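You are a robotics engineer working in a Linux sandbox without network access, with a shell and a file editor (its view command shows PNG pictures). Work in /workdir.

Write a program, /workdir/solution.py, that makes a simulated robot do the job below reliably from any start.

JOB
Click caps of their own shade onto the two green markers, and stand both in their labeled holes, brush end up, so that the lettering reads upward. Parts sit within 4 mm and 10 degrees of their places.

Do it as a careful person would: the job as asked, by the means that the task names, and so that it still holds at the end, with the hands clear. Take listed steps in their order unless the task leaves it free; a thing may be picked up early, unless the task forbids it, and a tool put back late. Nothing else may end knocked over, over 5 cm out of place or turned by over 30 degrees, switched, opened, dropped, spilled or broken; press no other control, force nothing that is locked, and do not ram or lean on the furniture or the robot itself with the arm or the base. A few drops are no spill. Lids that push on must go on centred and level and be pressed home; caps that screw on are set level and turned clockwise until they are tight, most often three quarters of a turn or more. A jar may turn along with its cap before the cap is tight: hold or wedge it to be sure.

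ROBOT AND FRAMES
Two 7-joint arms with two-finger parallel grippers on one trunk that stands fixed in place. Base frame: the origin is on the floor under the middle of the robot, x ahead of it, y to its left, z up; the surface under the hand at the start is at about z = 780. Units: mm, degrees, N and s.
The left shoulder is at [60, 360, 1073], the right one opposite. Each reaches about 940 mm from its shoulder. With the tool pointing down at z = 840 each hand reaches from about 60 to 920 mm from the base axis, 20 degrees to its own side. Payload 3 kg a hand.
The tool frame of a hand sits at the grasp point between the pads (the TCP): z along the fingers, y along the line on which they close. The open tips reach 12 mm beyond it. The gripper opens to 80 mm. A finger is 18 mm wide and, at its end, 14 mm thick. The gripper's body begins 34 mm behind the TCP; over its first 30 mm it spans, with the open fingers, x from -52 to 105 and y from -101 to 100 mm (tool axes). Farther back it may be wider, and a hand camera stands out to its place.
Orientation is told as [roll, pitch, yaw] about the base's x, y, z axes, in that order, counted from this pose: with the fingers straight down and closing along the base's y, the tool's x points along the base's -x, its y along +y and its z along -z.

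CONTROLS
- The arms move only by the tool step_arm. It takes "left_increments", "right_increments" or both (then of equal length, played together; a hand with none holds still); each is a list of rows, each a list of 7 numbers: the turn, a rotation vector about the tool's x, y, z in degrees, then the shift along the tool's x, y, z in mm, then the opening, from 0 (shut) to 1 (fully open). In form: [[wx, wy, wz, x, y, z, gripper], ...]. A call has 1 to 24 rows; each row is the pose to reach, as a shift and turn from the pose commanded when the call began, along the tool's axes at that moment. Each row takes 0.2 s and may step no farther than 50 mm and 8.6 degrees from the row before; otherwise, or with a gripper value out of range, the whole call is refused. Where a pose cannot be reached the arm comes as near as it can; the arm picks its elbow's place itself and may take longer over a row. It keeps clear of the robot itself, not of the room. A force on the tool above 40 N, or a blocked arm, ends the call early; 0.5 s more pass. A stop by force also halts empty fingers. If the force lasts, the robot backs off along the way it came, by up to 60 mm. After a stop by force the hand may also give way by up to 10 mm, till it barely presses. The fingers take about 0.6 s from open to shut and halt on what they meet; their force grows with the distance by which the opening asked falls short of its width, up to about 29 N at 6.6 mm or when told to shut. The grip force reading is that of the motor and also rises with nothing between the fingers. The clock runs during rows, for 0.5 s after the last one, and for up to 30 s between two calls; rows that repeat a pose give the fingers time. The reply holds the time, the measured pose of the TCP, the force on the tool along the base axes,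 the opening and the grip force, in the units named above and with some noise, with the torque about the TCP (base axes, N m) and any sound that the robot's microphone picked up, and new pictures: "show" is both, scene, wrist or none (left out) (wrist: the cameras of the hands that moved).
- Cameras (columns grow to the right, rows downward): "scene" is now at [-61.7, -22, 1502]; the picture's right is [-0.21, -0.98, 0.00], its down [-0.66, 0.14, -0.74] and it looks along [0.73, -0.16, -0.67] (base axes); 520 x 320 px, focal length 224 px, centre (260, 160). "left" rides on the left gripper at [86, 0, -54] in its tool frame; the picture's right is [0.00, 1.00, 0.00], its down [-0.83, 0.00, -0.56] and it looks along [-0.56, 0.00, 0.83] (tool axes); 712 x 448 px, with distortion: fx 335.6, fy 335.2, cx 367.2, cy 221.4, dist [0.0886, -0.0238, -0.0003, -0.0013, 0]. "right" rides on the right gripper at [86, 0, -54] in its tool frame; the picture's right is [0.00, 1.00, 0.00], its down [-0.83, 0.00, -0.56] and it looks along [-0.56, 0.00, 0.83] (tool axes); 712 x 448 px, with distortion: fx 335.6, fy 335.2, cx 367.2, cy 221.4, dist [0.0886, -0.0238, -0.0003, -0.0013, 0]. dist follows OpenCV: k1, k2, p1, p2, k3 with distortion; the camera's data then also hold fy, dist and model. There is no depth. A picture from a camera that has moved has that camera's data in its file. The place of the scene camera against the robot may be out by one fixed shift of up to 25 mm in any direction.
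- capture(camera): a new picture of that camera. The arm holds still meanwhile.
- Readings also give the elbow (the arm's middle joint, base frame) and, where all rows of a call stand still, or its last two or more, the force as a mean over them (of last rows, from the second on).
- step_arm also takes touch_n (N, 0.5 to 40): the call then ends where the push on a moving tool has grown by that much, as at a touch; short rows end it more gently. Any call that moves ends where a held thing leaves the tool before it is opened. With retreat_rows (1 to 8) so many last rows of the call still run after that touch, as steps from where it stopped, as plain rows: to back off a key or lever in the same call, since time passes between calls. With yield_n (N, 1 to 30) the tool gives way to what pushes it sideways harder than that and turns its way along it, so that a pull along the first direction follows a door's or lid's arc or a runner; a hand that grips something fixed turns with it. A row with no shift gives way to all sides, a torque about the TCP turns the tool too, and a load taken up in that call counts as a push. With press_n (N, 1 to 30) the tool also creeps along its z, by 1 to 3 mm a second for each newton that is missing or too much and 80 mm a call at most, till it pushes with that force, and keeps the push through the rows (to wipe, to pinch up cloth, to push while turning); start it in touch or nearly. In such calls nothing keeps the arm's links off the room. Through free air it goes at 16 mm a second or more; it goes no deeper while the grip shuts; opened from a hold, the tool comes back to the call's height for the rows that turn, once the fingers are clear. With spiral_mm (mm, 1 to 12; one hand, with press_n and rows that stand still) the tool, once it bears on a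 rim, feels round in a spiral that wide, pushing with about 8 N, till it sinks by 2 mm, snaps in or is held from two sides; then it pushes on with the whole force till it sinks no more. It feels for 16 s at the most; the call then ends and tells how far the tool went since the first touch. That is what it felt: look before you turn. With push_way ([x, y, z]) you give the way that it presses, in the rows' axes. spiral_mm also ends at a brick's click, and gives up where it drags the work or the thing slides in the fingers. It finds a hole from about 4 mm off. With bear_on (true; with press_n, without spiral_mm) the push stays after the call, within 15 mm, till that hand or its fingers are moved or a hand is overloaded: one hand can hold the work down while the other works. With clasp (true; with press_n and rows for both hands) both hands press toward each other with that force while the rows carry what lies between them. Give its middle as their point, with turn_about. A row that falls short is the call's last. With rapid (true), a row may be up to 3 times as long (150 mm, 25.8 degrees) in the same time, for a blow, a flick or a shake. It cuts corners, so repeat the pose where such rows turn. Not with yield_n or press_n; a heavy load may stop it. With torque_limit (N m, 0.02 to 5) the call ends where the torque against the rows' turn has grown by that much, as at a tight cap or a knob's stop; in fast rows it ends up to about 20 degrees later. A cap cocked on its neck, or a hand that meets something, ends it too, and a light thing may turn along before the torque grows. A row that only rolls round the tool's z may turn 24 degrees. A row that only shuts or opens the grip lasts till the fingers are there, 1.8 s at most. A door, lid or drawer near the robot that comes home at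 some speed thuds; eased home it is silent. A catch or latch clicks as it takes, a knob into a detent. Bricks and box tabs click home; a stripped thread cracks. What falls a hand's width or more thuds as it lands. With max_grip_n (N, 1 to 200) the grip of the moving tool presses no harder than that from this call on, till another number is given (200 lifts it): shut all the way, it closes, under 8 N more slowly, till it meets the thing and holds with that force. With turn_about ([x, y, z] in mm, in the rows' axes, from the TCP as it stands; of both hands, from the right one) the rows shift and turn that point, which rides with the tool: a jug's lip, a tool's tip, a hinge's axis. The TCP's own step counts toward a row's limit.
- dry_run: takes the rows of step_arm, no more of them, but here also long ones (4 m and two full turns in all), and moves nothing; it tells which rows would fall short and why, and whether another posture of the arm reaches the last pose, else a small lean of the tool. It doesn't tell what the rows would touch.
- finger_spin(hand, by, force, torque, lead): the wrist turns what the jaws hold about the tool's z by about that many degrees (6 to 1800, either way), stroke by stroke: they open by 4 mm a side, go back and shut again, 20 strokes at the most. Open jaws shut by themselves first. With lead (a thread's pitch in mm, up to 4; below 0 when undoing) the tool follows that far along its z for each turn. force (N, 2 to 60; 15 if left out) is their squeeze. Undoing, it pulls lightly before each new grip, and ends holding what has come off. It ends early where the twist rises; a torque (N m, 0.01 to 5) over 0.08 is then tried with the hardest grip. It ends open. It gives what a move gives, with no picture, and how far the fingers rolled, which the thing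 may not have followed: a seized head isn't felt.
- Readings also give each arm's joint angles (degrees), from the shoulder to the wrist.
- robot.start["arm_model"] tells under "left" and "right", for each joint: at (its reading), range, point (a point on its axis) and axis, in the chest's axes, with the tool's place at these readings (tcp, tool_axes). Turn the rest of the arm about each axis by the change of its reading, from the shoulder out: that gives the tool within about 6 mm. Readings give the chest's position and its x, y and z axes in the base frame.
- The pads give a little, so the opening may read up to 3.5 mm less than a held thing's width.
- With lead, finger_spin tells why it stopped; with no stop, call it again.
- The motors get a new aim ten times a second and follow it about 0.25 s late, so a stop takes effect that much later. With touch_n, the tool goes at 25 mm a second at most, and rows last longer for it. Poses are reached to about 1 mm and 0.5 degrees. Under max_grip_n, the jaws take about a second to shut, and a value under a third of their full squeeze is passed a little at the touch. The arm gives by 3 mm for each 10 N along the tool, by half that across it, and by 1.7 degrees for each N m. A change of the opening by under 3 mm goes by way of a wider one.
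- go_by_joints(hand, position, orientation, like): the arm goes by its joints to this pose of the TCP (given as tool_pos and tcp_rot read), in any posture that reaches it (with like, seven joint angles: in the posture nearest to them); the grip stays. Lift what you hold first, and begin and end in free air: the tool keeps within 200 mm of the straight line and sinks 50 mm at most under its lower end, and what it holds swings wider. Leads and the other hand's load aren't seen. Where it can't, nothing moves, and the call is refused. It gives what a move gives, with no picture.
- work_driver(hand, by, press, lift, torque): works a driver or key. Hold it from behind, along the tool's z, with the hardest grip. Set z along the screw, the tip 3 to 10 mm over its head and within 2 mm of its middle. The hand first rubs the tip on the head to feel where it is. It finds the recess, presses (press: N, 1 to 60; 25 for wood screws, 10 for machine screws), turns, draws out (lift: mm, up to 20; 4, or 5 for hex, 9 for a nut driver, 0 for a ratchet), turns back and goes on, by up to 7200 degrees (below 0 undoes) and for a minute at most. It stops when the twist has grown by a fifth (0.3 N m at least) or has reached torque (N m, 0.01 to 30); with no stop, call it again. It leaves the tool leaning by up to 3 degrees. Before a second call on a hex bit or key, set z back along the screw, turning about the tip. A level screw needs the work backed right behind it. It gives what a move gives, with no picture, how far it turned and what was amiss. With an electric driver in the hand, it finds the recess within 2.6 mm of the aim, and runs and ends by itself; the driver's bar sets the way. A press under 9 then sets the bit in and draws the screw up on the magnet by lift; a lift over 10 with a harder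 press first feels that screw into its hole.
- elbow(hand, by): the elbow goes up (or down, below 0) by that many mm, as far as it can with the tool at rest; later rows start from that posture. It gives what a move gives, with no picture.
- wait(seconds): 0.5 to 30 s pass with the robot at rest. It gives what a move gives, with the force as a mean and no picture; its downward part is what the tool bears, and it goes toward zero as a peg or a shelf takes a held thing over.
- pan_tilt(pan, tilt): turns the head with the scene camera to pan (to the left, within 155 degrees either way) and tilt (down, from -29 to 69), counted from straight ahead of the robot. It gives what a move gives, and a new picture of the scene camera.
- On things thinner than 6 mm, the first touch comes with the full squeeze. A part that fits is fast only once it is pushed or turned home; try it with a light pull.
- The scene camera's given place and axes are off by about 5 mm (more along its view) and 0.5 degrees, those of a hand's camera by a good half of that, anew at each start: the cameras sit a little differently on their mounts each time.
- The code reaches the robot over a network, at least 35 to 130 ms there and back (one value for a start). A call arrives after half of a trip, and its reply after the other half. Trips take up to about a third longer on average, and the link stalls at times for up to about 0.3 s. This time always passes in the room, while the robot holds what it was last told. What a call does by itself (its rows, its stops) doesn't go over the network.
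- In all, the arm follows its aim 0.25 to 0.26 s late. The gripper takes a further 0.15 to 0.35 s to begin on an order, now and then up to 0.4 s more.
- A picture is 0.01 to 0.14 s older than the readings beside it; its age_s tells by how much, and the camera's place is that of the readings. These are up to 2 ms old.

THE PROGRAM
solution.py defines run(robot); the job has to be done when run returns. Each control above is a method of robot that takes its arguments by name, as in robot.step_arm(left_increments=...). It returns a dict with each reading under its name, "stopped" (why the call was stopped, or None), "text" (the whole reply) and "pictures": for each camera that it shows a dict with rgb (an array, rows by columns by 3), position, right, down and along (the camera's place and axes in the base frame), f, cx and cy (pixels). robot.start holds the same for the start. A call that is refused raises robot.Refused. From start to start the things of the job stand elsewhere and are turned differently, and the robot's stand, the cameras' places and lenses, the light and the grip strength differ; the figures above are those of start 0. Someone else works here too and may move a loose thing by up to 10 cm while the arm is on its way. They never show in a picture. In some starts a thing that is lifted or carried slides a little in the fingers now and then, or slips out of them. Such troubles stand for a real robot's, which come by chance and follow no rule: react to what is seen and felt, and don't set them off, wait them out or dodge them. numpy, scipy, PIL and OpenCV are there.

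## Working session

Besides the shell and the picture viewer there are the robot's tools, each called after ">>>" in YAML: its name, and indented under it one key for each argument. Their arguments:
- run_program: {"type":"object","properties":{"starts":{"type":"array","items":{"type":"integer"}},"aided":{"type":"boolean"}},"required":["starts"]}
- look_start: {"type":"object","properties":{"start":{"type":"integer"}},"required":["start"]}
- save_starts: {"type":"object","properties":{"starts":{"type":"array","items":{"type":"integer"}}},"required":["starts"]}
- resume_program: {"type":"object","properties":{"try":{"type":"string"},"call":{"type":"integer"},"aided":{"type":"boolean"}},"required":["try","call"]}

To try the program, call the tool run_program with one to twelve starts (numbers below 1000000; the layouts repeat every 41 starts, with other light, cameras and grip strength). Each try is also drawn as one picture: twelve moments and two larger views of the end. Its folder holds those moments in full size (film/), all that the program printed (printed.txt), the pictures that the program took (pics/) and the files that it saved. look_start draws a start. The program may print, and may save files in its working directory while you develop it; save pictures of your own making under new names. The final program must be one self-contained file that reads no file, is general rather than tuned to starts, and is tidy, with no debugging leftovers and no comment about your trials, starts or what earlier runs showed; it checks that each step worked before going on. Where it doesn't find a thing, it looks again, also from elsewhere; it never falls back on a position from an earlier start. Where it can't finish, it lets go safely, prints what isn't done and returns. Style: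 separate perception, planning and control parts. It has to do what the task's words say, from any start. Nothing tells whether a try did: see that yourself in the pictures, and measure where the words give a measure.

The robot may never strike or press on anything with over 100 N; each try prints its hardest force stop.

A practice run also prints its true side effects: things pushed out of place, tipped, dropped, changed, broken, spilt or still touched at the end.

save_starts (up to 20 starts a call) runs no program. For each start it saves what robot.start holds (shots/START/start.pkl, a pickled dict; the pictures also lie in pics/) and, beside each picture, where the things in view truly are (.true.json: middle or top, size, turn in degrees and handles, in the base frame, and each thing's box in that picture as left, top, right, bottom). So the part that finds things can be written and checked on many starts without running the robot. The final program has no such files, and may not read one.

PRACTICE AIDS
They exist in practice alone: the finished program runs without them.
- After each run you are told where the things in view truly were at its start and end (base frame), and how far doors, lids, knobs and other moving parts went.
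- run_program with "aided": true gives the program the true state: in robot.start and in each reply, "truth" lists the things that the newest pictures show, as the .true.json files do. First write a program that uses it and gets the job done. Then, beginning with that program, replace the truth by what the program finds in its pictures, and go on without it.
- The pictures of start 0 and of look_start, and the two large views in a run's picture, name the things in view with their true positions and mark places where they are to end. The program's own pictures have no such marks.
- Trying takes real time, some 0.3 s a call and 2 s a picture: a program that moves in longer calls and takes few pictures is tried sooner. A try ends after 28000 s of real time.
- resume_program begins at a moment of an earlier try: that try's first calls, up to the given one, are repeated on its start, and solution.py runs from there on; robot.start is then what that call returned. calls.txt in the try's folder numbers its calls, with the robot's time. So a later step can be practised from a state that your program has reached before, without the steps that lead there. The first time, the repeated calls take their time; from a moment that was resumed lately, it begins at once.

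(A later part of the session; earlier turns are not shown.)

```bash
cd /workdir; cat src/d2_job.py src/d1_body.py
```

```text
# ---------------------------------------------------------------- control: the job

MAX_STEPS = 200
PATIENCE = 1500.0  # a marker that gets no further in this time is given up
SURVEY = [(620, 150), (620, -200), (800, 100), (780, -200), (450, 100), (450, -200),
          (640, 380), (640, -420), (700, 0), (540, 0), (820, 300), (350, 300), (350, -400)]
SURVEY_LOOKS = [(15, 0), (20, 180), (28, 90), (28, -90), (5, 0), (32, 0)]  # slant and azimuth, one for each round
HANDOVER = 18.0  # what it costs to pass a marker from hand to hand by way of the table
FIRMEST_PUSH = 15.0
LATCHED = 2.5  # a cap that bears this pull has clicked home
SURE = 0.5  # evidence enough for which way round a part lies


class Job:
    """Takes one step at a time, each chosen from the state of the table and the hands."""

    def __init__(self, robot):
        self.world = World()
        self.body = Body(robot, self.world)
        self.plan = Planner(robot.start, self.body, self.world)
        self.shades = list(SHADES)  # of the markers that can still be worked on
        self.current = None  # the shade that was last worked on

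    # ---- the course of the job

    def run(self):
        self.attempt(self.work)
        self.finish()

    def work(self):
        for view in [self.body.calibrate(hand) for hand in HANDS]:
            self.world.absorb(view)
        best, since = 0, 0.0
        for _ in range(MAX_STEPS):
            if self.world.progress() > best:
                best, since = self.world.progress(), self.body.clock
            if self.body.clock > since + PATIENCE:
                self.shades, since = [shade for shade in self.shades if shade != self.current], self.body.clock
            if not set(self.undone()) & set(self.shades):
                break
            self.attempt(self.survey if self.world.missing(self.shades) else self.step)

    def attempt(self, action, *arguments):
        """Whatever cuts an action short, a refused call too, the job goes on from what is then known."""
        try:
            action(*arguments)
        except Exception as setback:
            print("Setback:", setback)

    def undone(self):
        return [shade for shade in SHADES if not any(marker.stood for marker in self.world.of("marker", shade))]

    @property
    def stander(self):
        return "left" if self.world.front[1] > 0 else "right"

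    def holder(self, part):
        return next((hand for hand in HANDS if self.body.load[hand] is part), None)

    def step(self):
        markers = [marker for marker in self.world.of("marker") if not marker.stood and marker.shade in self.shades]
        marker = min(markers, key=lambda m: (not m.open_ends, m.grip is None, len(m.open_ends), self.nearness(m)))
        self.current = marker.shade
        for hand, load in self.body.load.items():
            needed = load is marker or load and load.kind == "cap" and marker.open_ends and load.shade == marker.shade
            if load and not needed:
                return self.lay_down(hand)
        if marker.open_ends:
            return self.work_on_caps(marker)
        hand = self.holder(marker)
        if hand is None:
            self.inspect_stand(self.stander)
            return self.pick(self.stander, marker, "stand")
        plan = hand == self.stander and self.plan.standing(hand)
        return self.stand_up(plan) if plan else self.lay_down(hand)

    def nearness(self, marker):
        """The hole far from the standing hand is filled first, so that it needn't reach past a marker."""
        return SIDE[self.stander] * self.world.hole(marker.shade)[1, 3]

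    def work_on_caps(self, marker):
        """Gets the marker into one hand and a cap of its shade into the other, then joins them."""
        holder = self.holder(marker)
        if holder and self.body.load[OTHER[holder]]:
            return self.click(holder)
        caps = self.world.of("cap", marker.shade)
        caps = [cap for cap in caps if cap.grip is not None] or caps
        handy = not holder and np.linalg.norm(marker.position - self.world.front - [0, -130, 0]) < 150
        direct = {hand: self.ease(hand, marker) for hand in HANDS}
        detour = np.inf if handy else HANDOVER
        options = []
        for hand, capper in OTHER.items():
            cap = max(caps, key=lambda cap: SIDE[capper] * cap.position[1])
            options.append((min(direct[hand], detour) + self.ease(capper, cap), hand, cap))
        cost, hand, cap = min(options)
        if direct[hand] > detour or not np.isfinite(min(direct.values())):
            return self.bring_near(marker)
        if not np.isfinite(cost):
            return self.bring_near(cap)
        return self.pick(OTHER[hand], cap, "cap") if holder else self.pick(hand, marker, "cap")

    def ease(self, hand, part, purpose="cap"):
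        """What it costs to have a part in a hand."""
        if self.holder(part):
            return 0 if self.holder(part) == hand else np.inf
        plan = self.plan.grasp(hand, part, purpose)
        return plan.cost if plan else np.inf

    def bring_near(self, part):
        """Moves a part to where both hands reach it; if it is hemmed in, moves a neighbour instead."""
        for thing in [part] + self.plan.neighbours(part):
            cost, hand = min((self.ease(hand, thing, "move"), hand) for hand in HANDS)
            if np.isfinite(cost):
                if self.body.load[hand] is not thing:
                    self.lay_down(hand)
                    self.pick(hand, thing, "move")
                return self.lay_down(hand)
        self.plan.shunned.clear()
        self.world.forget(part)
        raise Setback(f"the {part.shade} green {part.kind} is out of reach")

    def finish(self):
        """Lets go of whatever is still held, takes the hands away and tells what isn't done."""
        for hand in HANDS:
            for action in (self.lay_down, self.lay_down, self.rest):
                self.attempt(action, hand)
        for shade in self.undone():
            print(f"Not done: the {shade} green marker does not stand capped in its hole.")

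    # ---- getting about

    def travel(self, plan):
        """Takes a hand up, and over to the first pose of a plan."""
        hand, arm = plan.hand, self.plan.arms[plan.hand]
        if max(gap(self.body.tool(hand), plan.path[0])) < 5:
            return
        self.body.move(hand, self.plan.raised(hand, self.body.aim[hand]))
        for refusals in range(4):
            route = self.plan.route(hand, plan.joints, 2 * refusals)
            if route is None:
                break
            if all(self.body.swing(hand, T, joints) for T, joints in zip(arm.forward(route)[0], route)):
                return
        raise Setback(f"the {hand} arm finds no way")

    def rest(self, hand):
        self.travel(self.plan.rest(hand))

    def look_at(self, hand, target, distance, slant, azimuth, **options):
        """A view of a target, or None if the hand can't get there. The other hand makes way."""
        self.rest(OTHER[hand])
        plan = self.plan.viewpoint(hand, target, distance, slant, azimuth, **options)
        if plan:
            self.travel(plan)
            self.body.move(hand, plan.path[1])
            return self.body.look(hand)

    # ---- looking

    def look_with_either(self, target, *view_from, **options):
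        """A view of a target from the nearer hand, or from the empty one; None if neither gets there."""
        hands = sorted(HANDS, key=lambda hand: 250 * bool(self.body.load[hand]) - SIDE[hand] * target[1])
        return next(filter(None, (self.look_at(hand, target, *view_from, **options) for hand in hands)), None)

    def survey(self):
        """Looks over the table, first where things went missing, till all that is needed is found.

        A marker whose parts aren't seen from any side is given up.
        """
        world = self.world
        spots = [hint[:2] for hint in world.hints[:-3:-1]] + SURVEY
        for slant, azimuth in SURVEY_LOOKS:
            suspects, rolls = [], range(0, 360, 30) if azimuth else (150, 180, 210)
            for spot in spots:
                if view := self.look_with_either((*spot, TABLE_Z), 270, slant, azimuth, rolls=rolls):
                    world.absorb(view)
                    suspects += [patch[:3, 3] for patch in world.strange_patches(view)]
                if not world.missing(self.shades):
                    return world.hints.clear()
            for place in apart(sorted(suspects, key=lambda place: np.linalg.norm(place[:2] - spots[0])), 35)[:4]:
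                self.examine(place)
                if not world.missing(self.shades):
                    return world.hints.clear()
        print("Not found:", ", ".join(world.missing(self.shades)))
        self.shades = [shade for shade in self.shades if not world.missing([shade])]

    def examine(self, place):
        """Looks from all round at the green patches near a place, in case one is a cap that lies oddly."""
        views = []
        for azimuth in (0, 110, -110, 180):
            if view := self.look_with_either(place, 170, 30, azimuth):
                views.append(view.behind(self.world.of("stand")))
                patches = [patch for patch in self.world.strange_patches(views[-1])
                           if np.linalg.norm(patch[:3, 3] - place) < 45]
                if not patches:
                    return
                if len(views) > 1 and (cap := find_tumbled_cap(patches, views[-2:])):
                    return self.world.merge(cap, view)

    def inspect(self, hand, part):
        """Looks closely at a resting part, from two sides at least, till its pose and its way round are sure."""
        distance, views = 150 if part.kind == "cap" else 180, []
        for slant, turned in ((18, 0), (25, 180), (42, 0), (35, 90), (35, -90), (18, 0), (50, 180)):
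            was, outward = part.pose, part.position - self.plan.arms[hand].points[0]
            faces = [(was @ turn(x=roll))[:3, 1] for roll in range(0, 360, 90)]
            face = max(faces, key=lambda normal: normal[:2] @ unit(outward[:2]) - 2 * abs(normal[2]))
            view = self.look_at(hand, part.position, distance, 33 if part.upright else slant, heading(face) + turned)
            if view is None:
                continue
            views.append(view.behind(self.world.of("stand")))
            seen, placed = part in self.world.absorb(view), False
            if part not in self.world.parts:
                break
            if len(views) > 1:
                T, score = fit_askew(part, (part.pose, was), views[-2:])
                placed = score > GOOD_FIT[part.kind] and T[2, 3] > TABLE_Z + 3
                if placed:
                    part.revise(T)
            if seen or placed:
                part.lean += (read_grooves if part.kind == "cap" else read_lettering)(part, view)
                if part.lean < 0:
                    part.flip()
            if placed and part.lean > SURE:
                return
        else:
            self.world.forget(part)
        if part.kind == "cap" and self.world.missing([part.shade]):
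            self.examine(part.position)
        raise Setback(f"the {part.kind} is not as it was seen")

    def inspect_stand(self, hand):
        """Measures the stand from straight above."""
        stand = self.world.stand
        for slant, azimuth in ((10, 0), (25, 60), (25, -60)):
            view = self.look_at(hand, stand.position, 230, slant, azimuth)
            if view:
                self.world.absorb(view)
                if stand is not self.world.stand:
                    raise Setback("the stand has moved")
                view = view.behind(part for part in self.world.parts if part.stood)
                if shows_top(stand, view):
                    return fit_resting(stand, view, (4, 2, 1, 0.8))
        raise Setback("can't see the stand from above")

    # ---- picking up and laying down

    def pick(self, hand, part, purpose):
        """Picks up a resting part, unless a close look shows that it isn't what was expected."""
        body, expected = self.body, (part.shade, len(part.capped))
        self.inspect(hand, part)
        if (part.shade, len(part.capped)) != expected:
            raise Setback(f"from near, the {part.kind} looks different")
        plan = self.plan.grasp(hand, part, purpose)
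        if plan is None:
            if purpose == "stand":
                return self.bring_near(part)
            raise Setback(f"the {hand} hand can't reach the {part.kind}")
        width, opening = plan.choice
        self.travel(plan)
        body.opening[hand] = opening
        body.move(hand, plan.path[1])
        was = part.pose
        fit_resting(part, body.look(hand), (5, 3, 2, 1, 0.8))
        if part.score < 0.2 or gap(was, part.pose)[0] > 8:
            part.pose, part.sharpness = was, 0.0
            raise Setback(f"the {part.kind} has moved")
        T = part.pose @ inverse(was) @ plan.path[2]
        body.move(hand, shift(z=28) @ T, 12)
        self.lower(hand, T, 0)
        body.open(hand, 0)
        if not width - 3 < body.width(hand) < width + 2:
            self.plan.shunned.append((T, opening))
            body.open(hand, opening)
            raise Setback(f"the fingers missed the {part.kind}")
        part.grip, body.load[hand] = squared(inverse(body.tool(hand)) @ part.pose), part
        body.move(hand, plan.path[1])

    def lower(self, hand, T, beyond):
        """Lowers a hand toward a pose, and up to some mm beyond, till it touches; then eases off.

        Returns how far above the pose it touched, or None.
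        """
        body = self.body
        if body.slide(hand, shift(z=6) @ T, 2.5, touch_n=3) or body.slide(hand, shift(z=-beyond) @ T, 0.8, touch_n=3):
            height = body.tool(hand)[2, 3] - T[2, 3]
            body.slide(hand, shift(z=1.2) @ body.aim[hand])
            return height

    def lay_down(self, hand):
        """Lays a hand's load, if it has one, on bare table before the stand."""
        body, part = self.body, self.body.load[hand]
        if part is None:
            return
        middle = self.world.front + [0, -90, 0]
        view = self.look_at(hand, middle + [0, 110 * SIDE[hand], 0], 300, 15, 0, rolls=(150, 180, 210))
        plan = view and self.plan.laying(hand, clutter_map(view, middle), self.stander)
        if not plan:
            raise Setback("no bare place in reach")
        self.travel(plan)
        T = plan.path[1]
        body.move(hand, shift(z=30) @ T)
        if self.lower(hand, T, 8) is None:
            raise Setback("the table was not felt where it should be")
        body.release(hand)
        part.pose, part.sharpness = plan.choice.pose, 0.0
        body.move(hand, shift(z=HOVER) @ T)

    # ---- clicking a cap on

    def click(self, holder):
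        body, capper = self.body, OTHER[holder]
        marker, cap = body.load[holder], body.load[capper]
        end = min(marker.open_ends, key=lambda end: end in cap.misfits)
        plans = abs(cap.grip[1, 0]) < 0.7 and cap.misses < 3 and self.plan.meeting(holder, end)
        if not plans:
            held_as_usual, cap.misses, cap.lean = abs(cap.grip[0, 0]) > 0.7, 0, 0.0
            self.lay_down(capper)
            if held_as_usual:
                self.lay_down(holder)
            raise Setback("the cap needs a new grip")
        still, moving = plans
        self.gather(still, moving)
        seated, showings = moving.choice
        self.measure_loads(holder, moving.path[0], showings)
        home = marker.pose @ seated @ inverse(cap.grip)
        axis = (home @ cap.grip)[:3, 0]
        body.move(capper, shift(*-READY * axis) @ home, 12)
        self.push(capper, home, axis)
        hold = self.pull(capper, axis)
        if hold < LATCHED:
            cap.misses += 1
            if hold < -LATCHED:
                cap.misfits.add(end)
            body.move(capper, shift(*-WITHDRAWN * axis) @ home, 4)
            body.move(capper, moving.path[0])
            raise Setback("the cap does not stay on this end")
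        self.world.parts.remove(cap)
        marker.capped.add(end)
        body.release(capper)
        body.move(capper, body.aim[capper] @ shift(z=-70))
        self.rest(capper)

    def gather(self, still, moving):
        """Brings both hands to where they meet; the cap goes first, unless it then bars the marker's way."""
        for first, second in ((moving, still), (still, moving)):
            if first is still or self.plan.is_in_the_way(first):
                self.rest(second.hand)
            self.travel(first)
            self.body.move(first.hand, first.path[0])
            if self.plan.route(second.hand, second.joints) is not None:
                break
        self.travel(second)
        self.body.move(second.hand, second.path[0])

    def measure_loads(self, holder, hub, showings):
        """Finds how the marker and the cap sit in the fingers, each from two sides."""
        body, capper = self.body, OTHER[holder]
        views = {hand: [] for hand in HANDS}
        for camera, T in showings:
            body.move(capper, body.aim[holder] @ T)
            view = body.capture(camera)
            for hand in HANDS:
                views[hand].append(view.behind([body.load[OTHER[hand]]]).relative_to(body.tool(hand)))
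            body.move(capper, hub)
        for hand, part in body.load.items():
            grip, score = fit_held(part, views[hand])
            if score > 0.25:
                part.grip, part.pose = grip, body.tool(hand) @ grip

    def push(self, hand, home, axis):
        """Feels a cap onto the marker, giving way to the sides, till it clicks or goes no farther."""
        body, aside = self.body, np.zeros(3)
        if body.slide(hand, shift(*(BARREL_HALF - NECK_END) * axis) @ home, 2, touch_n=4):
            return
        for depth in np.arange(BARREL_HALF - NECK_END + 3, 12, 1.5):
            body.slide(hand, shift(*(depth * axis + aside)) @ home)
            force = body.mutual_force(hand)
            if "snap" in body.state["text"] or -force @ axis > FIRMEST_PUSH:
                return
            across = force - force @ axis * axis
            aside += 0.2 * across * (np.linalg.norm(across) > 1)

    def pull(self, hand, axis):
        """Tries a cap with a light pull; returns the force that holds it on, below 0 if it is pushed off."""
        body = self.body
        hold = body.mutual_force(hand) @ axis
        for _ in range(7):
            body.slide(hand, shift(*min(hold / 3, -1) * axis) @ body.aim[hand])
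            hold = body.mutual_force(hand) @ axis
            if hold >= LATCHED:
                body.slide(hand, shift(*axis) @ body.aim[hand])
                break
        return hold

    # ---- standing a marker in its hole

    def stand_up(self, plan):
        body, hand = self.body, plan.hand
        watcher, marker = OTHER[hand], body.load[hand]
        self.rest(watcher)
        self.travel(plan)
        if body.slide(hand, plan.path[1], 5, touch_n=3):
            body.move(hand, plan.path[0])
            self.lay_down(hand)
            raise Setback("the marker has slid in the fingers")
        watching = self.plan.watching(watcher)
        if watching is None:
            raise Setback("no place to watch from")
        self.travel(watching)
        body.move(watcher, watching.path[1])
        view = body.capture(watcher).behind(part for part in self.world.parts if part.stood)
        if not self.world.is_in_place(self.world.stand, view.behind([marker]), 6):
            self.world.forget(self.world.stand)
            raise Setback("the stand has moved")
        grip, score = fit_held(marker, [v.relative_to(body.tool(hand)) for v in (view, body.capture(hand))])
        if score > 0.25:
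            marker.grip = grip
        if not self.feel_for_hole(hand, plan.choice @ inverse(marker.grip)):
            body.move(hand, shift(z=plan.path[1][2, 3] - body.aim[hand][2, 3]) @ body.aim[hand])
            self.inspect_stand(watcher)
            raise Setback("the marker did not go down its hole")
        marker.stood = True
        body.release(hand)
        body.move(hand, body.aim[hand] @ shift(z=-55))
        if fit_resting(copy.copy(marker), body.look(watcher)).score < 0.2:
            self.world.forget(marker)
            raise Setback("the marker does not stand in its hole")
        self.rest(watcher)
        self.rest(hand)

    def feel_for_hole(self, hand, T):
        """Lowers a marker into its hole, trying close by if it meets the rim; returns whether it met the floor."""
        for x, y in ((0, 0), (1.5, 1.5), (-1.5, -1.5), (1.5, -1.5), (-1.5, 1.5)):
            above = shift(x, y, HOLE_DEPTH + 12) @ T
            self.body.move(hand, above, 4)
            height = self.lower(hand, shift(x, y) @ T, 20)
            if height is None or height < HOLE_DEPTH / 2:
                return height is not None and abs(height) < 6
            self.body.move(hand, above)
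        return False


def squared(grip):
    """A part's pose in the tool frame once the closing pads have centred it and turned it flat."""
    k = np.argmax(np.abs(grip[1, :3]))
    askew = np.cross(grip[:3, k] * np.sign(grip[1, k]), [0, 1, 0]) + 1e-9
    flat = turn(*unit(askew) * np.degrees(np.arcsin(np.linalg.norm(askew)))) @ grip
    return pose(grip[:3, 3] * [1, 0, 1], flat[:3, :3])


def run(robot):
    Job(robot).run()

# ---------------------------------------------------------------- control: hands and cameras

FULL_OPENING = 80.0
EMPTY = 10.0  # fingers that are closer than this hold nothing


class Body:
    """The robot's two hands: what they read, see, hold and do."""

    def __init__(self, robot, world):
        self.robot, self.world = robot, world
        self.state = dict(robot.start)
        self.opening = {hand: self.width(hand) for hand in HANDS}
        self.load = dict.fromkeys(HANDS)
        self.aim = {hand: self.tool(hand) for hand in HANDS}  # the poses last commanded
        self.mount, self.gain, self.lens = {}, {}, {}

    @property
    def clock(self):
        return self.state["clock"]

    def tool(self, hand):
        return tool_pose(self.state[f"{hand}_tool_pos"], self.state[f"{hand}_tcp_rot"])

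    def joints(self, hand):
        return np.array(self.state[f"{hand}_joint angles"], float)

    def width(self, hand):
        return min(self.state[f"{hand}_grip_width"], FULL_OPENING)

    def mutual_force(self, hand):
        """The force on a hand from the other, when the two touch nothing else."""
        return np.subtract(self.state[f"{hand}_contact_force"], self.state[f"{OTHER[hand]}_contact_force"]) / 2

    def call(self, control, **arguments):
        """Runs a control and follows the loads; a load that has left its fingers is a setback."""
        reply = getattr(self.robot, control)(**arguments)
        self.state.update(reply)
        lost = [hand for hand in HANDS if self.load[hand] and self.width(hand) < EMPTY]
        for hand, part in self.load.items():
            if max(gap(self.aim[hand], self.tool(hand))) > 8 or "measured one" in (reply["stopped"] or ""):
                self.aim[hand] = self.tool(hand)
            if part:
                part.pose = self.tool(hand) @ part.grip
        for hand in lost:
            self.world.forget(self.unload(hand))
            self.open(hand, 32)
        if lost:
            raise Setback(f"something slipped out of the {lost[0]} hand")
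        return reply

    def unload(self, hand):
        part, self.load[hand] = self.load[hand], None
        part.grip = None
        return part

    def release(self, hand):
        self.unload(hand)
        self.open(hand, self.width(hand) + RELEASE)

    def calibrate(self, hand):
        """Finds where the hand's camera truly sits, from a picture of the open fingers."""
        picture = self.robot.start["pictures"].get(hand)
        for _ in range(3):
            if picture is not None and self.width(hand) > 70:
                self.mount[hand], self.gain[hand], share = calibrate(picture, self.tool(hand),
                                                                     self.state[f"{hand}_grip_width"])
                if share > 0.6:
                    break
            self.move(hand, self.aim[hand] @ turn(z=20))
            self.open(hand, FULL_OPENING)
            picture = self.call("capture", camera=hand)["pictures"][hand]
        self.lens[hand] = self.view(hand, picture)
        return self.lens[hand]

    def view(self, hand, picture):
        view = View(picture, self.tool(hand) @ self.mount[hand], self.gain[hand])
        view.screens = [(hand_solid(round(self.width(h))), self.tool(h)) for h in HANDS]
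        return view

    def capture(self, hand):
        return self.view(hand, self.call("capture", camera=hand)["pictures"][hand])

    def look(self, hand):
        """A new view from a hand's camera, in which what is behind the loads doesn't count."""
        return self.capture(hand).behind(filter(None, self.load.values()))

    def rows(self, hand, rows, **options):
        grip = self.opening[hand] / FULL_OPENING
        return self.call("step_arm", **{f"{hand}_increments": [[*map(float, row), grip] for row in rows]}, **options)

    def open(self, hand, opening):
        self.opening[hand] = opening
        self.rows(hand, np.zeros((3, 6)))

    def slide(self, hand, goal, step=30.0, **options):
        """Moves straight toward a pose, step mm a row; returns whether something stopped the hand."""
        while True:
            start = self.aim[hand]
            D = inverse(start) @ goal
            way = np.r_[rotation_vector(D[:3, :3]), D[:3, 3]]
            count = int(max(np.linalg.norm(way[:3]) / 7, np.linalg.norm(way[3:]) / step)) + 1
            shares = np.minimum(np.arange(1, count + 3) / count, 1)[:24]
            self.aim[hand] = between(start, goal, shares[-1])
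            stopped = self.rows(hand, shares[:, None] * way, **options)["stopped"]
            if stopped and "row's line" in stopped:
                gone = carry(inverse(start), self.tool(hand)[:3, 3])
                self.aim[hand] = between(start, goal, np.clip(gone @ way[3:] / (way[3:] @ way[3:] + 1e-9), 0, 1))
            if stopped or shares[-1] == 1 or "out of reach" in self.state["text"]:
                return bool(stopped)

    def move(self, hand, goal, step=30.0):
        """Moves through free air to a pose, and makes sure of it."""
        if max(gap(self.aim[hand], goal)) > 0.01 and self.slide(hand, goal, step):
            raise Setback(f"the {hand} hand was stopped: {self.state['stopped']}")
        if max(gap(self.tool(hand), goal)) > 8:
            raise Setback(f"the {hand} hand fell short")

    def swing(self, hand, T, joints):
        """Goes by the joints to a pose; returns whether the robot found a way."""
        before, self.aim[hand] = self.aim[hand], T
        try:
            reply = self.call("go_by_joints", hand=hand, position=T[:3, 3].tolist(),
                              orientation=tool_angles(T).tolist(), like=joints.tolist())
        except self.robot.Refused:
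            self.aim[hand] = before
            return False
        if reply["stopped"]:
            raise Setback(f"the {hand} arm was stopped: {reply['stopped']}")
        return True
```

```bash
cd /workdir; cat src/a_geometry.py src/b1_camera.py; cat t_shade.py; cat dev/ed.py dev/load.py; cat dev/hook.py
```

```text
"""Cap the two green markers and stand them, brush end up, in their labeled holes.

One hand holds a marker while the other clicks on caps of its shade. Each capped marker is
laid on bare table; then they are taken up again near the brush end and lowered into the stand.
Units are mm, degrees and N. Poses are 4 x 4 matrices, in the base frame unless said otherwise.
"""
import copy
import itertools
import warnings
from dataclasses import dataclass, field
from functools import cached_property, lru_cache

import cv2
import numpy as np
from scipy.ndimage import gaussian_filter1d, map_coordinates
from scipy.spatial.distance import cdist
from scipy.spatial.transform import Rotation

HANDS = ("left", "right")
OTHER = {"left": "right", "right": "left"}
SIDE = {"left": 1, "right": -1}
UP = np.array([0.0, 0.0, 1.0])
TOOL_DOWN = np.diag([-1.0, 1.0, -1.0])
TABLE_Z = 780.0
WORK_RADIUS = 1050.0
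FAR = 50.0  # clearances beyond this are all alike

# A part's x runs along it: toward a cap's mouth, toward a marker's brush end.
BARREL_HALF, BARREL_RADIUS = 44.0, 6.5
CAP_HALF, CAP_RADIUS = 17.5, 6.75
NECK_END, NIB_END = 62.5, 70.5
CAPPED_HALF = BARREL_HALF + 2 * CAP_HALF
SHADES = ("dark", "light")
PALE = 0.48  # blue over green, midway between the two shades of cap

# The stand's origin is the middle of its top; x runs along the row of holes, y toward the labels.
STAND_HALF, STAND_HEIGHT = (40.0, 26.0), 46.0
HOLE_PITCH, HOLE_DEPTH = 20.0, 36.0


# ---------------------------------------------------------------- geometry

def unit(v):
    v = np.asarray(v, float)
    return v / np.linalg.norm(v, axis=-1, keepdims=True)


def pose(position=(0, 0, 0), rotation=np.eye(3)):
    T = np.eye(4)
    T[:3, :3], T[:3, 3] = rotation, position
    return T


def shift(x=0.0, y=0.0, z=0.0):
    return pose((x, y, z))


def turn(x=0.0, y=0.0, z=0.0):
    """Rotation given as a rotation vector in degrees."""
    return pose(rotation=cv2.Rodrigues(np.radians(np.array([x, y, z], float)))[0])


def frame(position, x, z):
    """Pose with the given x axis and its z axis as near to z as that allows."""
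    x = unit(x)
    y = unit(np.cross(z, x))
    return pose(position, np.c_[x, y, np.cross(x, y)])


def inverse(T):
    return pose(-T[:3, :3].T @ T[:3, 3], T[:3, :3].T)


def carry(T, points):
    return np.asarray(points, float) @ T[:3, :3].T + T[:3, 3]


def rotation_vector(R):
    return np.degrees(Rotation.from_matrix(R).as_rotvec())


def gap(A, B):
    """Distance and angle between two poses."""
    return (np.linalg.norm(A[:3, 3] - B[:3, 3]),
            np.linalg.norm(rotation_vector(A[:3, :3].T @ B[:3, :3])))


def between(A, B, share):
    """The pose that share of the way from A to B."""
    D = inverse(A) @ B
    return A @ shift(*share * D[:3, 3]) @ turn(*share * rotation_vector(D[:3, :3]))


def apart(places, distance):
    """Those places that lie farther than a distance from all that were kept before them."""
    kept = []
    for place in places:
        if all(np.linalg.norm(place - other) > distance for other in kept):
            kept.append(place)
    return kept


def tool_pose(position, angles):
    return pose(position, Rotation.from_euler("xyz", angles, degrees=True).as_matrix() @ TOOL_DOWN)


def tool_angles(T):
    with warnings.catch_warnings():
        warnings.simplefilter("ignore")
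        return Rotation.from_matrix(T[:3, :3] @ TOOL_DOWN).as_euler("xyz", degrees=True)


class Solid:
    """Boxes, each a low and a high corner, with points spread over them for measuring clearances."""

    def __init__(self, boxes):
        self.boxes = np.array(boxes, float)
        skins = []
        for low, high in self.boxes:
            step = 5 if min(high - low) < 19 else 12 if min(high - low) < 100 else 20
            grid = np.stack(np.meshgrid(*(np.linspace(a, b, 2 + int((b - a) / step)) for a, b in zip(low, high))), -1)
            skins.append(grid[((grid == low) | (grid == high)).any(-1)])
        self.points = np.vstack(skins)

    def distance(self, T, points):
        """From the solid at pose T to the nearest of some points, FAR at most; below 0 for a point inside."""
        points = carry(inverse(T), points)
        rough = np.maximum(self.boxes[:, 0].min(0) - points, points - self.boxes[:, 1].max(0)).max(1)
        if rough.min() > FAR:
            return FAR
        points = points[rough <= FAR, None]
        outside = np.maximum(self.boxes[:, 0] - points, points - self.boxes[:, 1])
        distances = np.linalg.norm(np.maximum(outside, 0), axis=-1) + np.minimum(outside.max(-1), 0)
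        return min(distances.min(), FAR)

    def hides(self, T, eye, points):
        """Whether the solid at pose T, taken 1 mm larger, comes between an eye and each of some points."""
        rays = np.moveaxis((points - eye) @ T[:3, :3] + 1e-9, -1, 0)[..., None]
        sides = np.moveaxis(self.boxes + [[-1], [1]] - carry(inverse(T), eye), 0, -1)
        low, high = ([bound / ray for bound, ray in zip(side, rays)] for side in sides)
        enter, leave = np.minimum(low, high).max(0), np.maximum(low, high).min(0)
        return ((0 < enter) & (enter < np.minimum(leave, 1))).any(-1)


@lru_cache(None)
def hand_solid(opening):
    """Fingers, body, camera and wrist in the tool frame."""
    fingers = [((-half, min(a, b), z0), (half, max(a, b), z1)) for s in (-1, 1)
               for half, z0, z1, a, b in ((9, -6, 12, s * opening / 2, s * (opening / 2 + 15)),
                                          (11, -34, -6, s * (opening / 2 + 7), s * (opening / 2 + 27)))]
    return Solid(fingers + [((-33, -101, -100), (33, 101, -34)), ((-52, -35, -100), (-33, 35, -34)),
                            ((33, -18, -80), (105, 18, -34)), ((-52, -52, -250), (52, 52, -100))])


@lru_cache(None)
def part_solid(kind, capped):
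    def rod(x0, x1, radius):
        return (min(x0, x1), -radius, -radius), (max(x0, x1), radius, radius)

    if kind == "stand":
        return Solid([((-STAND_HALF[0], -STAND_HALF[1], -STAND_HEIGHT), (*STAND_HALF, 0))])
    if kind == "cap":
        return Solid([rod(-CAP_HALF, CAP_HALF, CAP_RADIUS)])
    return Solid([rod(-BARREL_HALF, BARREL_HALF, BARREL_RADIUS)]
                 + [rod(end * BARREL_HALF, end * CAPPED_HALF, CAP_RADIUS) for end in capped]
                 + [rod(end * a, end * b, radius) for end in {-1, 1} - capped
                    for a, b, radius in ((BARREL_HALF, 59, 4.9), (59, NIB_END, 2.5))])



# ---------------------------------------------------------------- perception: cameras


class View:
    """One picture, with its camera's pose and the colour maps that the parts show up in."""

    def __init__(self, picture, camera, gain=(1, 1, 1)):
        self.rgb = np.asarray(picture["rgb"], np.float32) * np.asarray(gain, np.float32)
        self.camera = camera
        self.screens = []  # solids in the way, each with its pose
        self.f = picture["f"]
        self.matrix = np.array([[self.f, 0, picture["cx"]],
                                [0, picture.get("fy", self.f), picture["cy"]], [0, 0, 1]], float)
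        self.dist = np.array(picture.get("dist", np.zeros(5)), float)

    def project(self, points):
        q = (np.asarray(points, float) - self.camera[:3, 3]) @ self.camera[:3, :3]
        depth = np.maximum(q[..., 2], 1.0)
        x, y = q[..., 0] / depth, q[..., 1] / depth
        k1, k2, p1, p2, k3 = self.dist
        r = np.minimum(x * x + y * y, 2.0)
        radial = 1 + r * (k1 + r * (k2 + r * k3))
        u = x * radial + 2 * p1 * x * y + p2 * (r + 2 * x * x)
        v = y * radial + 2 * p2 * x * y + p1 * (r + 2 * y * y)
        return np.stack([u, v], -1) * self.matrix[[0, 1], [0, 1]] + self.matrix[:2, 2]

    def on_plane(self, pixels, z):
        flat = cv2.undistortPoints(np.asarray(pixels, float).reshape(-1, 1, 2), self.matrix, self.dist)
        rays = np.c_[flat.reshape(-1, 2), np.ones(len(flat))] @ self.camera[:3, :3].T
        eye = self.camera[:3, 3]
        return eye + rays * ((z - eye[2]) / np.minimum(rays[:, 2], -1e-3))[:, None]

    def scale(self, point):
        """Pixels per mm at a point."""
        return self.f / max((point - self.camera[:3, 3]) @ self.camera[:3, 2], 20.0)

    @cached_property
    def chroma(self):
        """Linear measures of greenness (caps, nibs) and blueness (barrels), for exact edges."""
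        r, g, b = self.rgb.transpose(2, 0, 1)
        return {"green": g - (r + b) / 2, "teal": (g + b) / 2 - r}

    @cached_property
    def likeness(self):
        """From 0 to 1, how much each pixel looks like a cap or nib, and like a barrel."""
        r, g, b = cv2.GaussianBlur(self.rgb, (0, 0), 0.6).transpose(2, 0, 1)
        cool = (g + b) / 2
        return {"green": ramp((g - (r + b) / 2) / (g + 15), 0.08, 0.2) * ramp((g - r) / (g + 15), -0.02, 0.05)
                * ramp((r - b) / (g + 15), -0.08, 0.02),
                "teal": ramp(cool, 190, 150) * np.minimum(ramp((b - r) / (cool + 15), 0.04, 0.14),
                                                          ramp((g - r) / (cool + 15), 0.02, 0.12))}

    def cover(self, pieces):
        """The pixels that convex pieces cover, each given by its corners."""
        mask = np.zeros(self.rgb.shape[:2], np.uint8)
        for corners in pieces:
            if (corners.mean(0) - self.camera[:3, 3]) @ self.camera[:3, 2] > 20:
                cv2.fillConvexPoly(mask, cv2.convexHull(np.round(self.project(corners)).astype(np.int32)), 1)
        return mask

    def behind(self, parts):
        """The same view, in which what lies behind these parts doesn't count."""
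        view = copy.copy(self)
        view.screens = self.screens + [(part.solid, part.pose) for part in parts]
        return view

    def relative_to(self, T):
        """The same view, with all places told in the frame of a pose."""
        view = copy.copy(self)
        view.camera = inverse(T) @ self.camera
        view.screens = [(solid, inverse(T) @ where) for solid, where in self.screens]
        return view

    def shows(self, points):
        """Whether each point is in the picture, with nothing known in the way."""
        points, pixels = np.asarray(points, float), self.project(points)
        shown = np.all((pixels >= 4) & (pixels <= np.array(self.rgb.shape[1::-1]) - 5), axis=-1)
        for solid, T in self.screens:
            shown[shown] = ~solid.hides(T, self.camera[:3, 3], points[shown])
        return shown


def ramp(values, zero, one):
    return np.clip((values - zero) / (one - zero), 0, 1)


def sample(image, pixels):
    return map_coordinates(image, [pixels[..., 1], pixels[..., 0]], order=1, mode="nearest")


def find_edges(image, pixels, normals, reach):
    """Along each normal, the offset of the steepest fall within reach, and its height."""
    offsets = np.arange(-reach - 3, reach + 3.01, 0.5)
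    profile = sample(image, pixels[:, None] + offsets[:, None] * normals[:, None])
    fall = -gaussian_filter1d(profile, 1.6, axis=1, order=1)
    near = np.exp(-0.5 * (offsets / (1.3 * reach)) ** 2) * (np.abs(offsets) <= reach)
    k = np.clip(np.argmax(fall * near, axis=1), 1, len(offsets) - 2)
    a, b, c = (fall[np.arange(len(k)), k + i] for i in (-1, 0, 1))
    peak = np.clip(0.5 * (a - c) / np.minimum(a - 2 * b + c, -1e-9), -1, 1)
    return offsets[k] + 0.5 * peak, np.maximum(b, 0)


def robust_step(residual, params, sigma, weight, width):
    """One Gauss-Newton step with outliers damped; the params' prior is 0 +- sigma."""
    r = residual(params)
    J = np.stack([residual(params + 0.01 * e) - r for e in np.eye(len(params))], 1) / 0.01
    w = weight / (1 + (r / width) ** 2)
    prior = width ** 2 / np.asarray(sigma, float) ** 2
    return params - np.linalg.solve(J.T @ (J * w[:, None]) + np.diag(prior), J.T @ (w * r) + prior * params)


def pad_edges(opening):
    """Points on the edges of the dark finger pads (tool frame), with tangents and outward normals."""
    edges = []
    for s in (-1, 1):
        y = opening / 2
        edges += [([8.65, s * (y + 9.42 - 0.012 * z), z], [0, 0, 1], [0, s, 0]) for z in np.linspace(-3, 7, 10)]
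        edges += [([x, s * (y + 8.05), -5.8], [1, 0, 0], [0, s, 0]) for x in np.linspace(-6, 6, 8)]
        edges += [([8.65, s * (y + d), 9.5], [0, 1, 0], [0, 0, 1]) for d in np.linspace(2.5, 7, 6)]
        edges += [([-8.0, s * (y + d), -5.8], [0, 1, 0], [-1, 0, 0]) for d in np.linspace(1.5, 6, 6)]
    return np.array(edges, float).transpose(1, 0, 2)


def calibrate(picture, tool, opening):
    """A hand camera's true pose in the tool frame and its white balance, from the open fingers.

    Also returns the share of the pads' outline that was found.
    """
    given = inverse(tool) @ pose(picture["position"], np.c_[picture["right"], picture["down"], picture["along"]])
    given[:3, :3] = Rotation.from_matrix(given[:3, :3]).as_matrix()
    view = View(picture, given)
    grey = view.rgb.mean(2)
    points, tangents, outward = pad_edges(opening)

    def pixels(params, where=points):
        view.camera = given @ shift(*params[:3]) @ turn(z=params[3])
        return view.project(where)

    zero = np.zeros(4)
    normals = unit((pixels(zero, points + 0.1 * tangents) - pixels(zero))[:, ::-1] * [1, -1])
    normals *= np.sign(((pixels(zero, points + 0.1 * outward) - pixels(zero)) * normals).sum(1))[:, None]
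    dark = -np.log(cv2.GaussianBlur(grey, (0, 0), 1.5) + 15)

    across = np.arange(-8, 8.1, 1.0)
    shifts = np.array(list(itertools.product(across, across, np.arange(-15, 15.1, 2.5))))
    at = pixels(zero, points - (shifts @ given[:3, :3].T)[:, None])
    contrast = np.clip(sample(dark, at - 3 * normals) - sample(dark, at + 3 * normals), -0.3, 0.7)
    params = np.r_[shifts[contrast.mean(1).argmax()], 0]
    for reach in (5, 3, 2, 2):
        at = pixels(params)
        offset, height = find_edges(dark if reach > 2 else -grey, at, normals, reach)
        found = at + offset[:, None] * normals
        weight = np.minimum(height / np.median(height), 1)
        for _ in range(3):
            params = robust_step(lambda p: ((pixels(p) - found) * normals).sum(1), params,
                                 (5, 5, 10, 0.5), weight, reach / 4)
    share = np.mean(np.abs(((pixels(params) - found) * normals).sum(1)) < 1)
    flanks = [[x, s * (opening / 2 + 7.8 - 0.12 * z), z] for s in (-1, 1) for x in (-3, 0, 3) for z in (-11, -14, -17)]
    white = np.array([np.median(sample(view.rgb[..., c], view.project(flanks))) for c in range(3)])
    return view.camera, white.mean() / white, share

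exec(open('dev/load.py').read())
R=[]
for run in sys.argv[2:]:
    for f in sorted(glob.glob(f'{run}/v*.pkl'))[:75]:
        if not f.endswith(('survey.pkl','inspect.pkl','inspect_stand.pkl','examine.pkl','pick.pkl')): continue
        v,d=loadview(f); t=d['truth']; t=t['things'] if isinstance(t,dict) else t
        for p in d['P']:
            if p.kind=='stand' or p.grip is not None or p.stood or (p.kind=='marker' and not p.capped): continue
            if v.scale(p.position)<SHARP or in_sight(p,v)<1: continue
            p=fit_resting(p,v)
            if p.score<GOOD_FIT[p.kind]: continue
            tr=[x for x in t if x['name'].endswith('green marker' if p.kind=='marker' else 'tip cap')]
            if not tr: continue
            tr=min(tr,key=lambda x:np.linalg.norm(x['centre']-p.position))
            pcs=p.pieces if p.kind=='cap' else [carry(p.pose,cap_corners(e*BARREL_HALF,e)) for e in p.capped]
            mask=cv2.erode(v.cover(pcs),np.ones((3,3),np.uint8)); rgb=v.rgb[mask>0]
            R.append((f[5:-4],p.kind,tr['name'].split()[0],float(paleness(v,pcs)),p.sharpness,rgb))
pickle.dump(R,open(sys.argv[1],'wb'))
def sub(f,a,b):
    f='src/'+[x for x in __import__('os').listdir('src') if x.startswith(f)][0]
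    s=open(f).read(); assert s.count(a)==1,(f,a,s.count(a)); open(f,'w').write(s.replace(a,b))
def cut(f,a,b,new):
    f='src/'+[x for x in __import__('os').listdir('src') if x.startswith(f)][0]
    s=open(f).read(); assert s.count(a)==1,(f,a,s.count(a)); i=s.index(a); j=s.index(b,i) if b else len(s); open(f,'w').write(s[:i]+new+s[j:])
import pickle,json,time,glob,sys
exec(''.join(open(f).read() for f in sorted(glob.glob('src/*.py'))+['dev/viz.py']))
np.set_printoptions(precision=1,suppress=True,linewidth=200)
cal=pickle.load(open('cal.pkl','rb'))
def truth(s):
    T={}
    for c in ['scene','left','right']:
        for t in json.load(open(f'shots/{s}/pics/000_{c}.true.json'))['things']: T[t['name']]=t
    return T
def startview(s,h):
    st=pickle.load(open(f'shots/{s}/start.pkl','rb'))
    T=tool_pose(st[h+'_tool_pos'],st[h+'_tcp_rot']); M,g=cal[s,h]
    v=View(st['pictures'][h],T@M,g); v.screens=[(hand_solid(80),T)]; return v
def true_parts(T):
    P=[]
    for n,t in T.items():
        sh=n.split()[0]
        if n.endswith('green marker'): P.append(Part('marker',shift(*t['centre'])@turn(z=t['yaw']+90)@shift(-15),{-1} if sh=='dark' else set(),shade=sh))
        elif n.endswith('tip cap') and n!='dark green fine tip cap':
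            P.append(Part('cap',shift(*t['centre'])@(turn(z=t['yaw']-90) if t['tilt']>45 else turn(z=t['yaw'])@turn(y=90)),shade=sh))
        elif n=='wooden marker stand': P.append(Part('stand',shift(*t['centre'])@shift(z=23)@turn(z=t['yaw']+180),shade='dark'))
    return P
def loadview(f):
    d=pickle.load(open(f,'rb')); pic=dict(d['pic'],rgb=cv2.imdecode(d['pic']['png'],1))
    v=View(pic,d['camera'],d['gain']); v.screens=[(hand_solid(round(d['widths'][h])),d['tools'][h]) for h in HANDS]
    d['P']=[]
    for p in d['parts']:
        q=dict(p); h=q.pop('holder'); q=Part(**{k:x for k,x in q.items() if k in Part.__dataclass_fields__}); q.holder=h; d['P'].append(q)
    return v,d


# ---- dev hooks
import pickle, time, traceback
_log = open("log.txt", "w"); _hops = open("hops.txt", "w"); _n = [0]; _t0 = time.time(); _job = [None]
np.set_printoptions(precision=1, suppress=True, linewidth=200)
def L(*a):
    print(f"[{_job[0].body.state['clock']:.0f}s #{_n[0]}]", *a, file=_log); _log.flush()
def D(p):
    if not isinstance(p, Part): return p if isinstance(p, (str, bool, int, float, np.ndarray)) else type(p).__name__
    s = f"<{p.shade} {p.kind} {p.position} h{heading(p.pose[:3,0]):.0f} up{p.pose[2,0]:.2f} c{sorted(p.capped)} s{p.score:.2f} l{p.lean:.2f}"
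    if p.grip is not None: s += f" grip{p.grip[:3,3]} a{np.degrees(np.arctan2(p.grip[2,0],p.grip[0,0])):.1f} b{np.degrees(p.grip[1,0]):.1f}"
    return s + ">"
def _wrap(cls, name, after=None):
    f = getattr(cls, name)
    def g(self, *a, **k):
        if after is None: L(name, *[D(x) for x in a])
        try: r = f(self, *a, **k)
        except Setback as e:
            if not getattr(e, "logged", 0): e.logged = 1; L("!! SETBACK in", name, e)
            raise
        except Exception as e:
            if not getattr(e, "logged", 0): e.logged = 1; L("!! SETBACK ERROR", traceback.format_exc())
            raise
        if after: after(self, r, *a, **k)
        return r
    setattr(cls, name, g)
for _m in "pick lay_down click stand_up inspect_stand bring_near finish examine".split(): _wrap(Job, _m)
_wrap(Job, "survey", lambda *a: 0); _wrap(Job, "step", lambda *a: 0)
_wrap(Job, "inspect", lambda s, r, h, p: L("  inspected", D(p)))
_wrap(Job, "pick", lambda s, r, h, p, *a: L("  picked", D(p), s.body.width(h)))
_wrap(Job, "pull", lambda s, r, *a: L("  pull", round(r, 1)))
_wrap(Job, "measure_loads", lambda s, r, *a: L("  measured", *[D(p) for p in s.body.load.values()]))
_wrap(World, "absorb", lambda s, r, v: L("  absorb", v.tag, *[D(p) for p in r], D(s.stand) if s.stand and s.stand.position[0] != getattr(s, "_sx", 0) and not setattr(s, "_sx", s.stand.position[0]) else "", "missing", s.missing(SHADES)))
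MAX_STEPS = 70; PATIENCE = 900
_call = Body.call
def call(self, control, **k):
    _n[0] += 1; t0 = self.state["clock"]; j0 = {h: (self.joints(h), self.tool(h)) for h in HANDS}
    try: r = _call(self, control, **k)
    except Setback as e:
        L("   slipped at", *[(h, j0[h][1][:3, 3], self.tool(h)[:3, 3]) for h in HANDS if h in str(e)], "front", self.world.front); raise
    except self.robot.Refused as e:
        _n[0] -= 0; L("   refused", control, e); raise
    finally:
        st = self.state
        extra = [l for l in st["text"].split("\n") if not l.startswith(("clock", "left_", "right_", "chest", "head ", "pictures", "stopped", "taken", "stops so far", "left joints", "right joints"))]
        h = k.get("hand") or k.get("camera") or ("left" if "left_increments" in k else "right")
        if st["stopped"] or extra or "touch_n" in k: L("    ", control, h, st[h + "_tool_pos"], "F", st[h + "_contact_force"], "w", st[h + "_grip_width"], st["stopped"], extra)
    if control == "go_by_joints":
        d = np.abs(self.joints(h) - k["like"]).max()
        print(h, bool(self.load[h]), round(self.state["clock"] - t0, 2), np.abs(self.joints(h) - j0[h][0]).max().round(1), round(gap(self.tool(h), j0[h][1])[0]), self.tool(h)[:3, 3], file=_hops); _hops.flush()
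        if d > 20: L("     posture differs", h, self.joints(h), np.array(k["like"]))
    return r
Body.call = call
_view = Body.view
def view(self, hand, picture):
    v = _view(self, hand, picture)
    import inspect as _i
    who = [f.function for f in _i.stack()[1:9] if f.function not in ("g", "look", "capture", "look_at", "<listcomp>", "<genexpr>", "look_with_either")][0]
    v.tag = f"v{_n[0]:03d}_{hand}_{who}"
    pic = {k: x for k, x in picture.items() if k != "rgb"}; pic["png"] = cv2.imencode(".png", np.asarray(picture["rgb"], np.uint8))[1]
    pickle.dump(dict(pic=pic, camera=v.camera, gain=self.gain[hand], tools={h: self.tool(h) for h in HANDS}, widths={h: self.width(h) for h in HANDS},
                     truth=self.state.get("truth"), parts=[dict(vars(p), holder=_job[0].holder(p)) for p in self.world.parts]), open(v.tag + ".pkl", "wb"))
    return v
Body.view = view
_fh = fit_held
def fit_held(part, views):
    g, s = _fh(part, views); q = copy.copy(part); q.grip = g; q.score = s; L("   fit_held", D(part), "->", D(q)); return g, s
def run(robot):
    _job[0] = Job(robot)
    try: _job[0].run()
    except Exception: L(traceback.format_exc()); raise
    finally: L("END real", round(time.time() - _t0), "cpu", round(time.process_time()), "undone", _job[0].undone())
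_slide = Body.slide
VERBOSE = [False]
def slide(self, hand, goal, step=30.0, **o):
    r = _slide(self, hand, goal, step, **o); T = self.tool(hand)
    if VERBOSE[0] or o: L("      slide", hand, "err", (T - goal)[:3, 3], rotation_vector(T[:3, :3] @ goal[:3, :3].T), "other", self.tool(OTHER[hand])[:3, 3], self.mutual_force(hand))
    return r
Body.slide = slide
_push = Job.push
def push(self, hand, home, axis):
    F = []; f = Body.mutual_force
    def mf(b, h):
        r = f(b, h); F.append(f"{r @ axis:.0f}/{np.linalg.norm(r - r @ axis * axis):.0f}"); return r
    Body.mutual_force = mf
    try: _push(self, hand, home, axis)
    finally: Body.mutual_force = f; L("  pushed", *F)
Job.push = push
_gather = Job.gather
def gather(self, still, moving):
    L("  meeting cost %.1f" % still.cost, "holder", still.path[0][:3, 3], still.path[0][:3, 2], "capper", moving.path[-1][:3, 3], moving.path[-1][:3, 2], "z", np.array(moving.path)[:, 2, 3] - 780)
    _gather(self, still, moving)
Job.gather = gather
```

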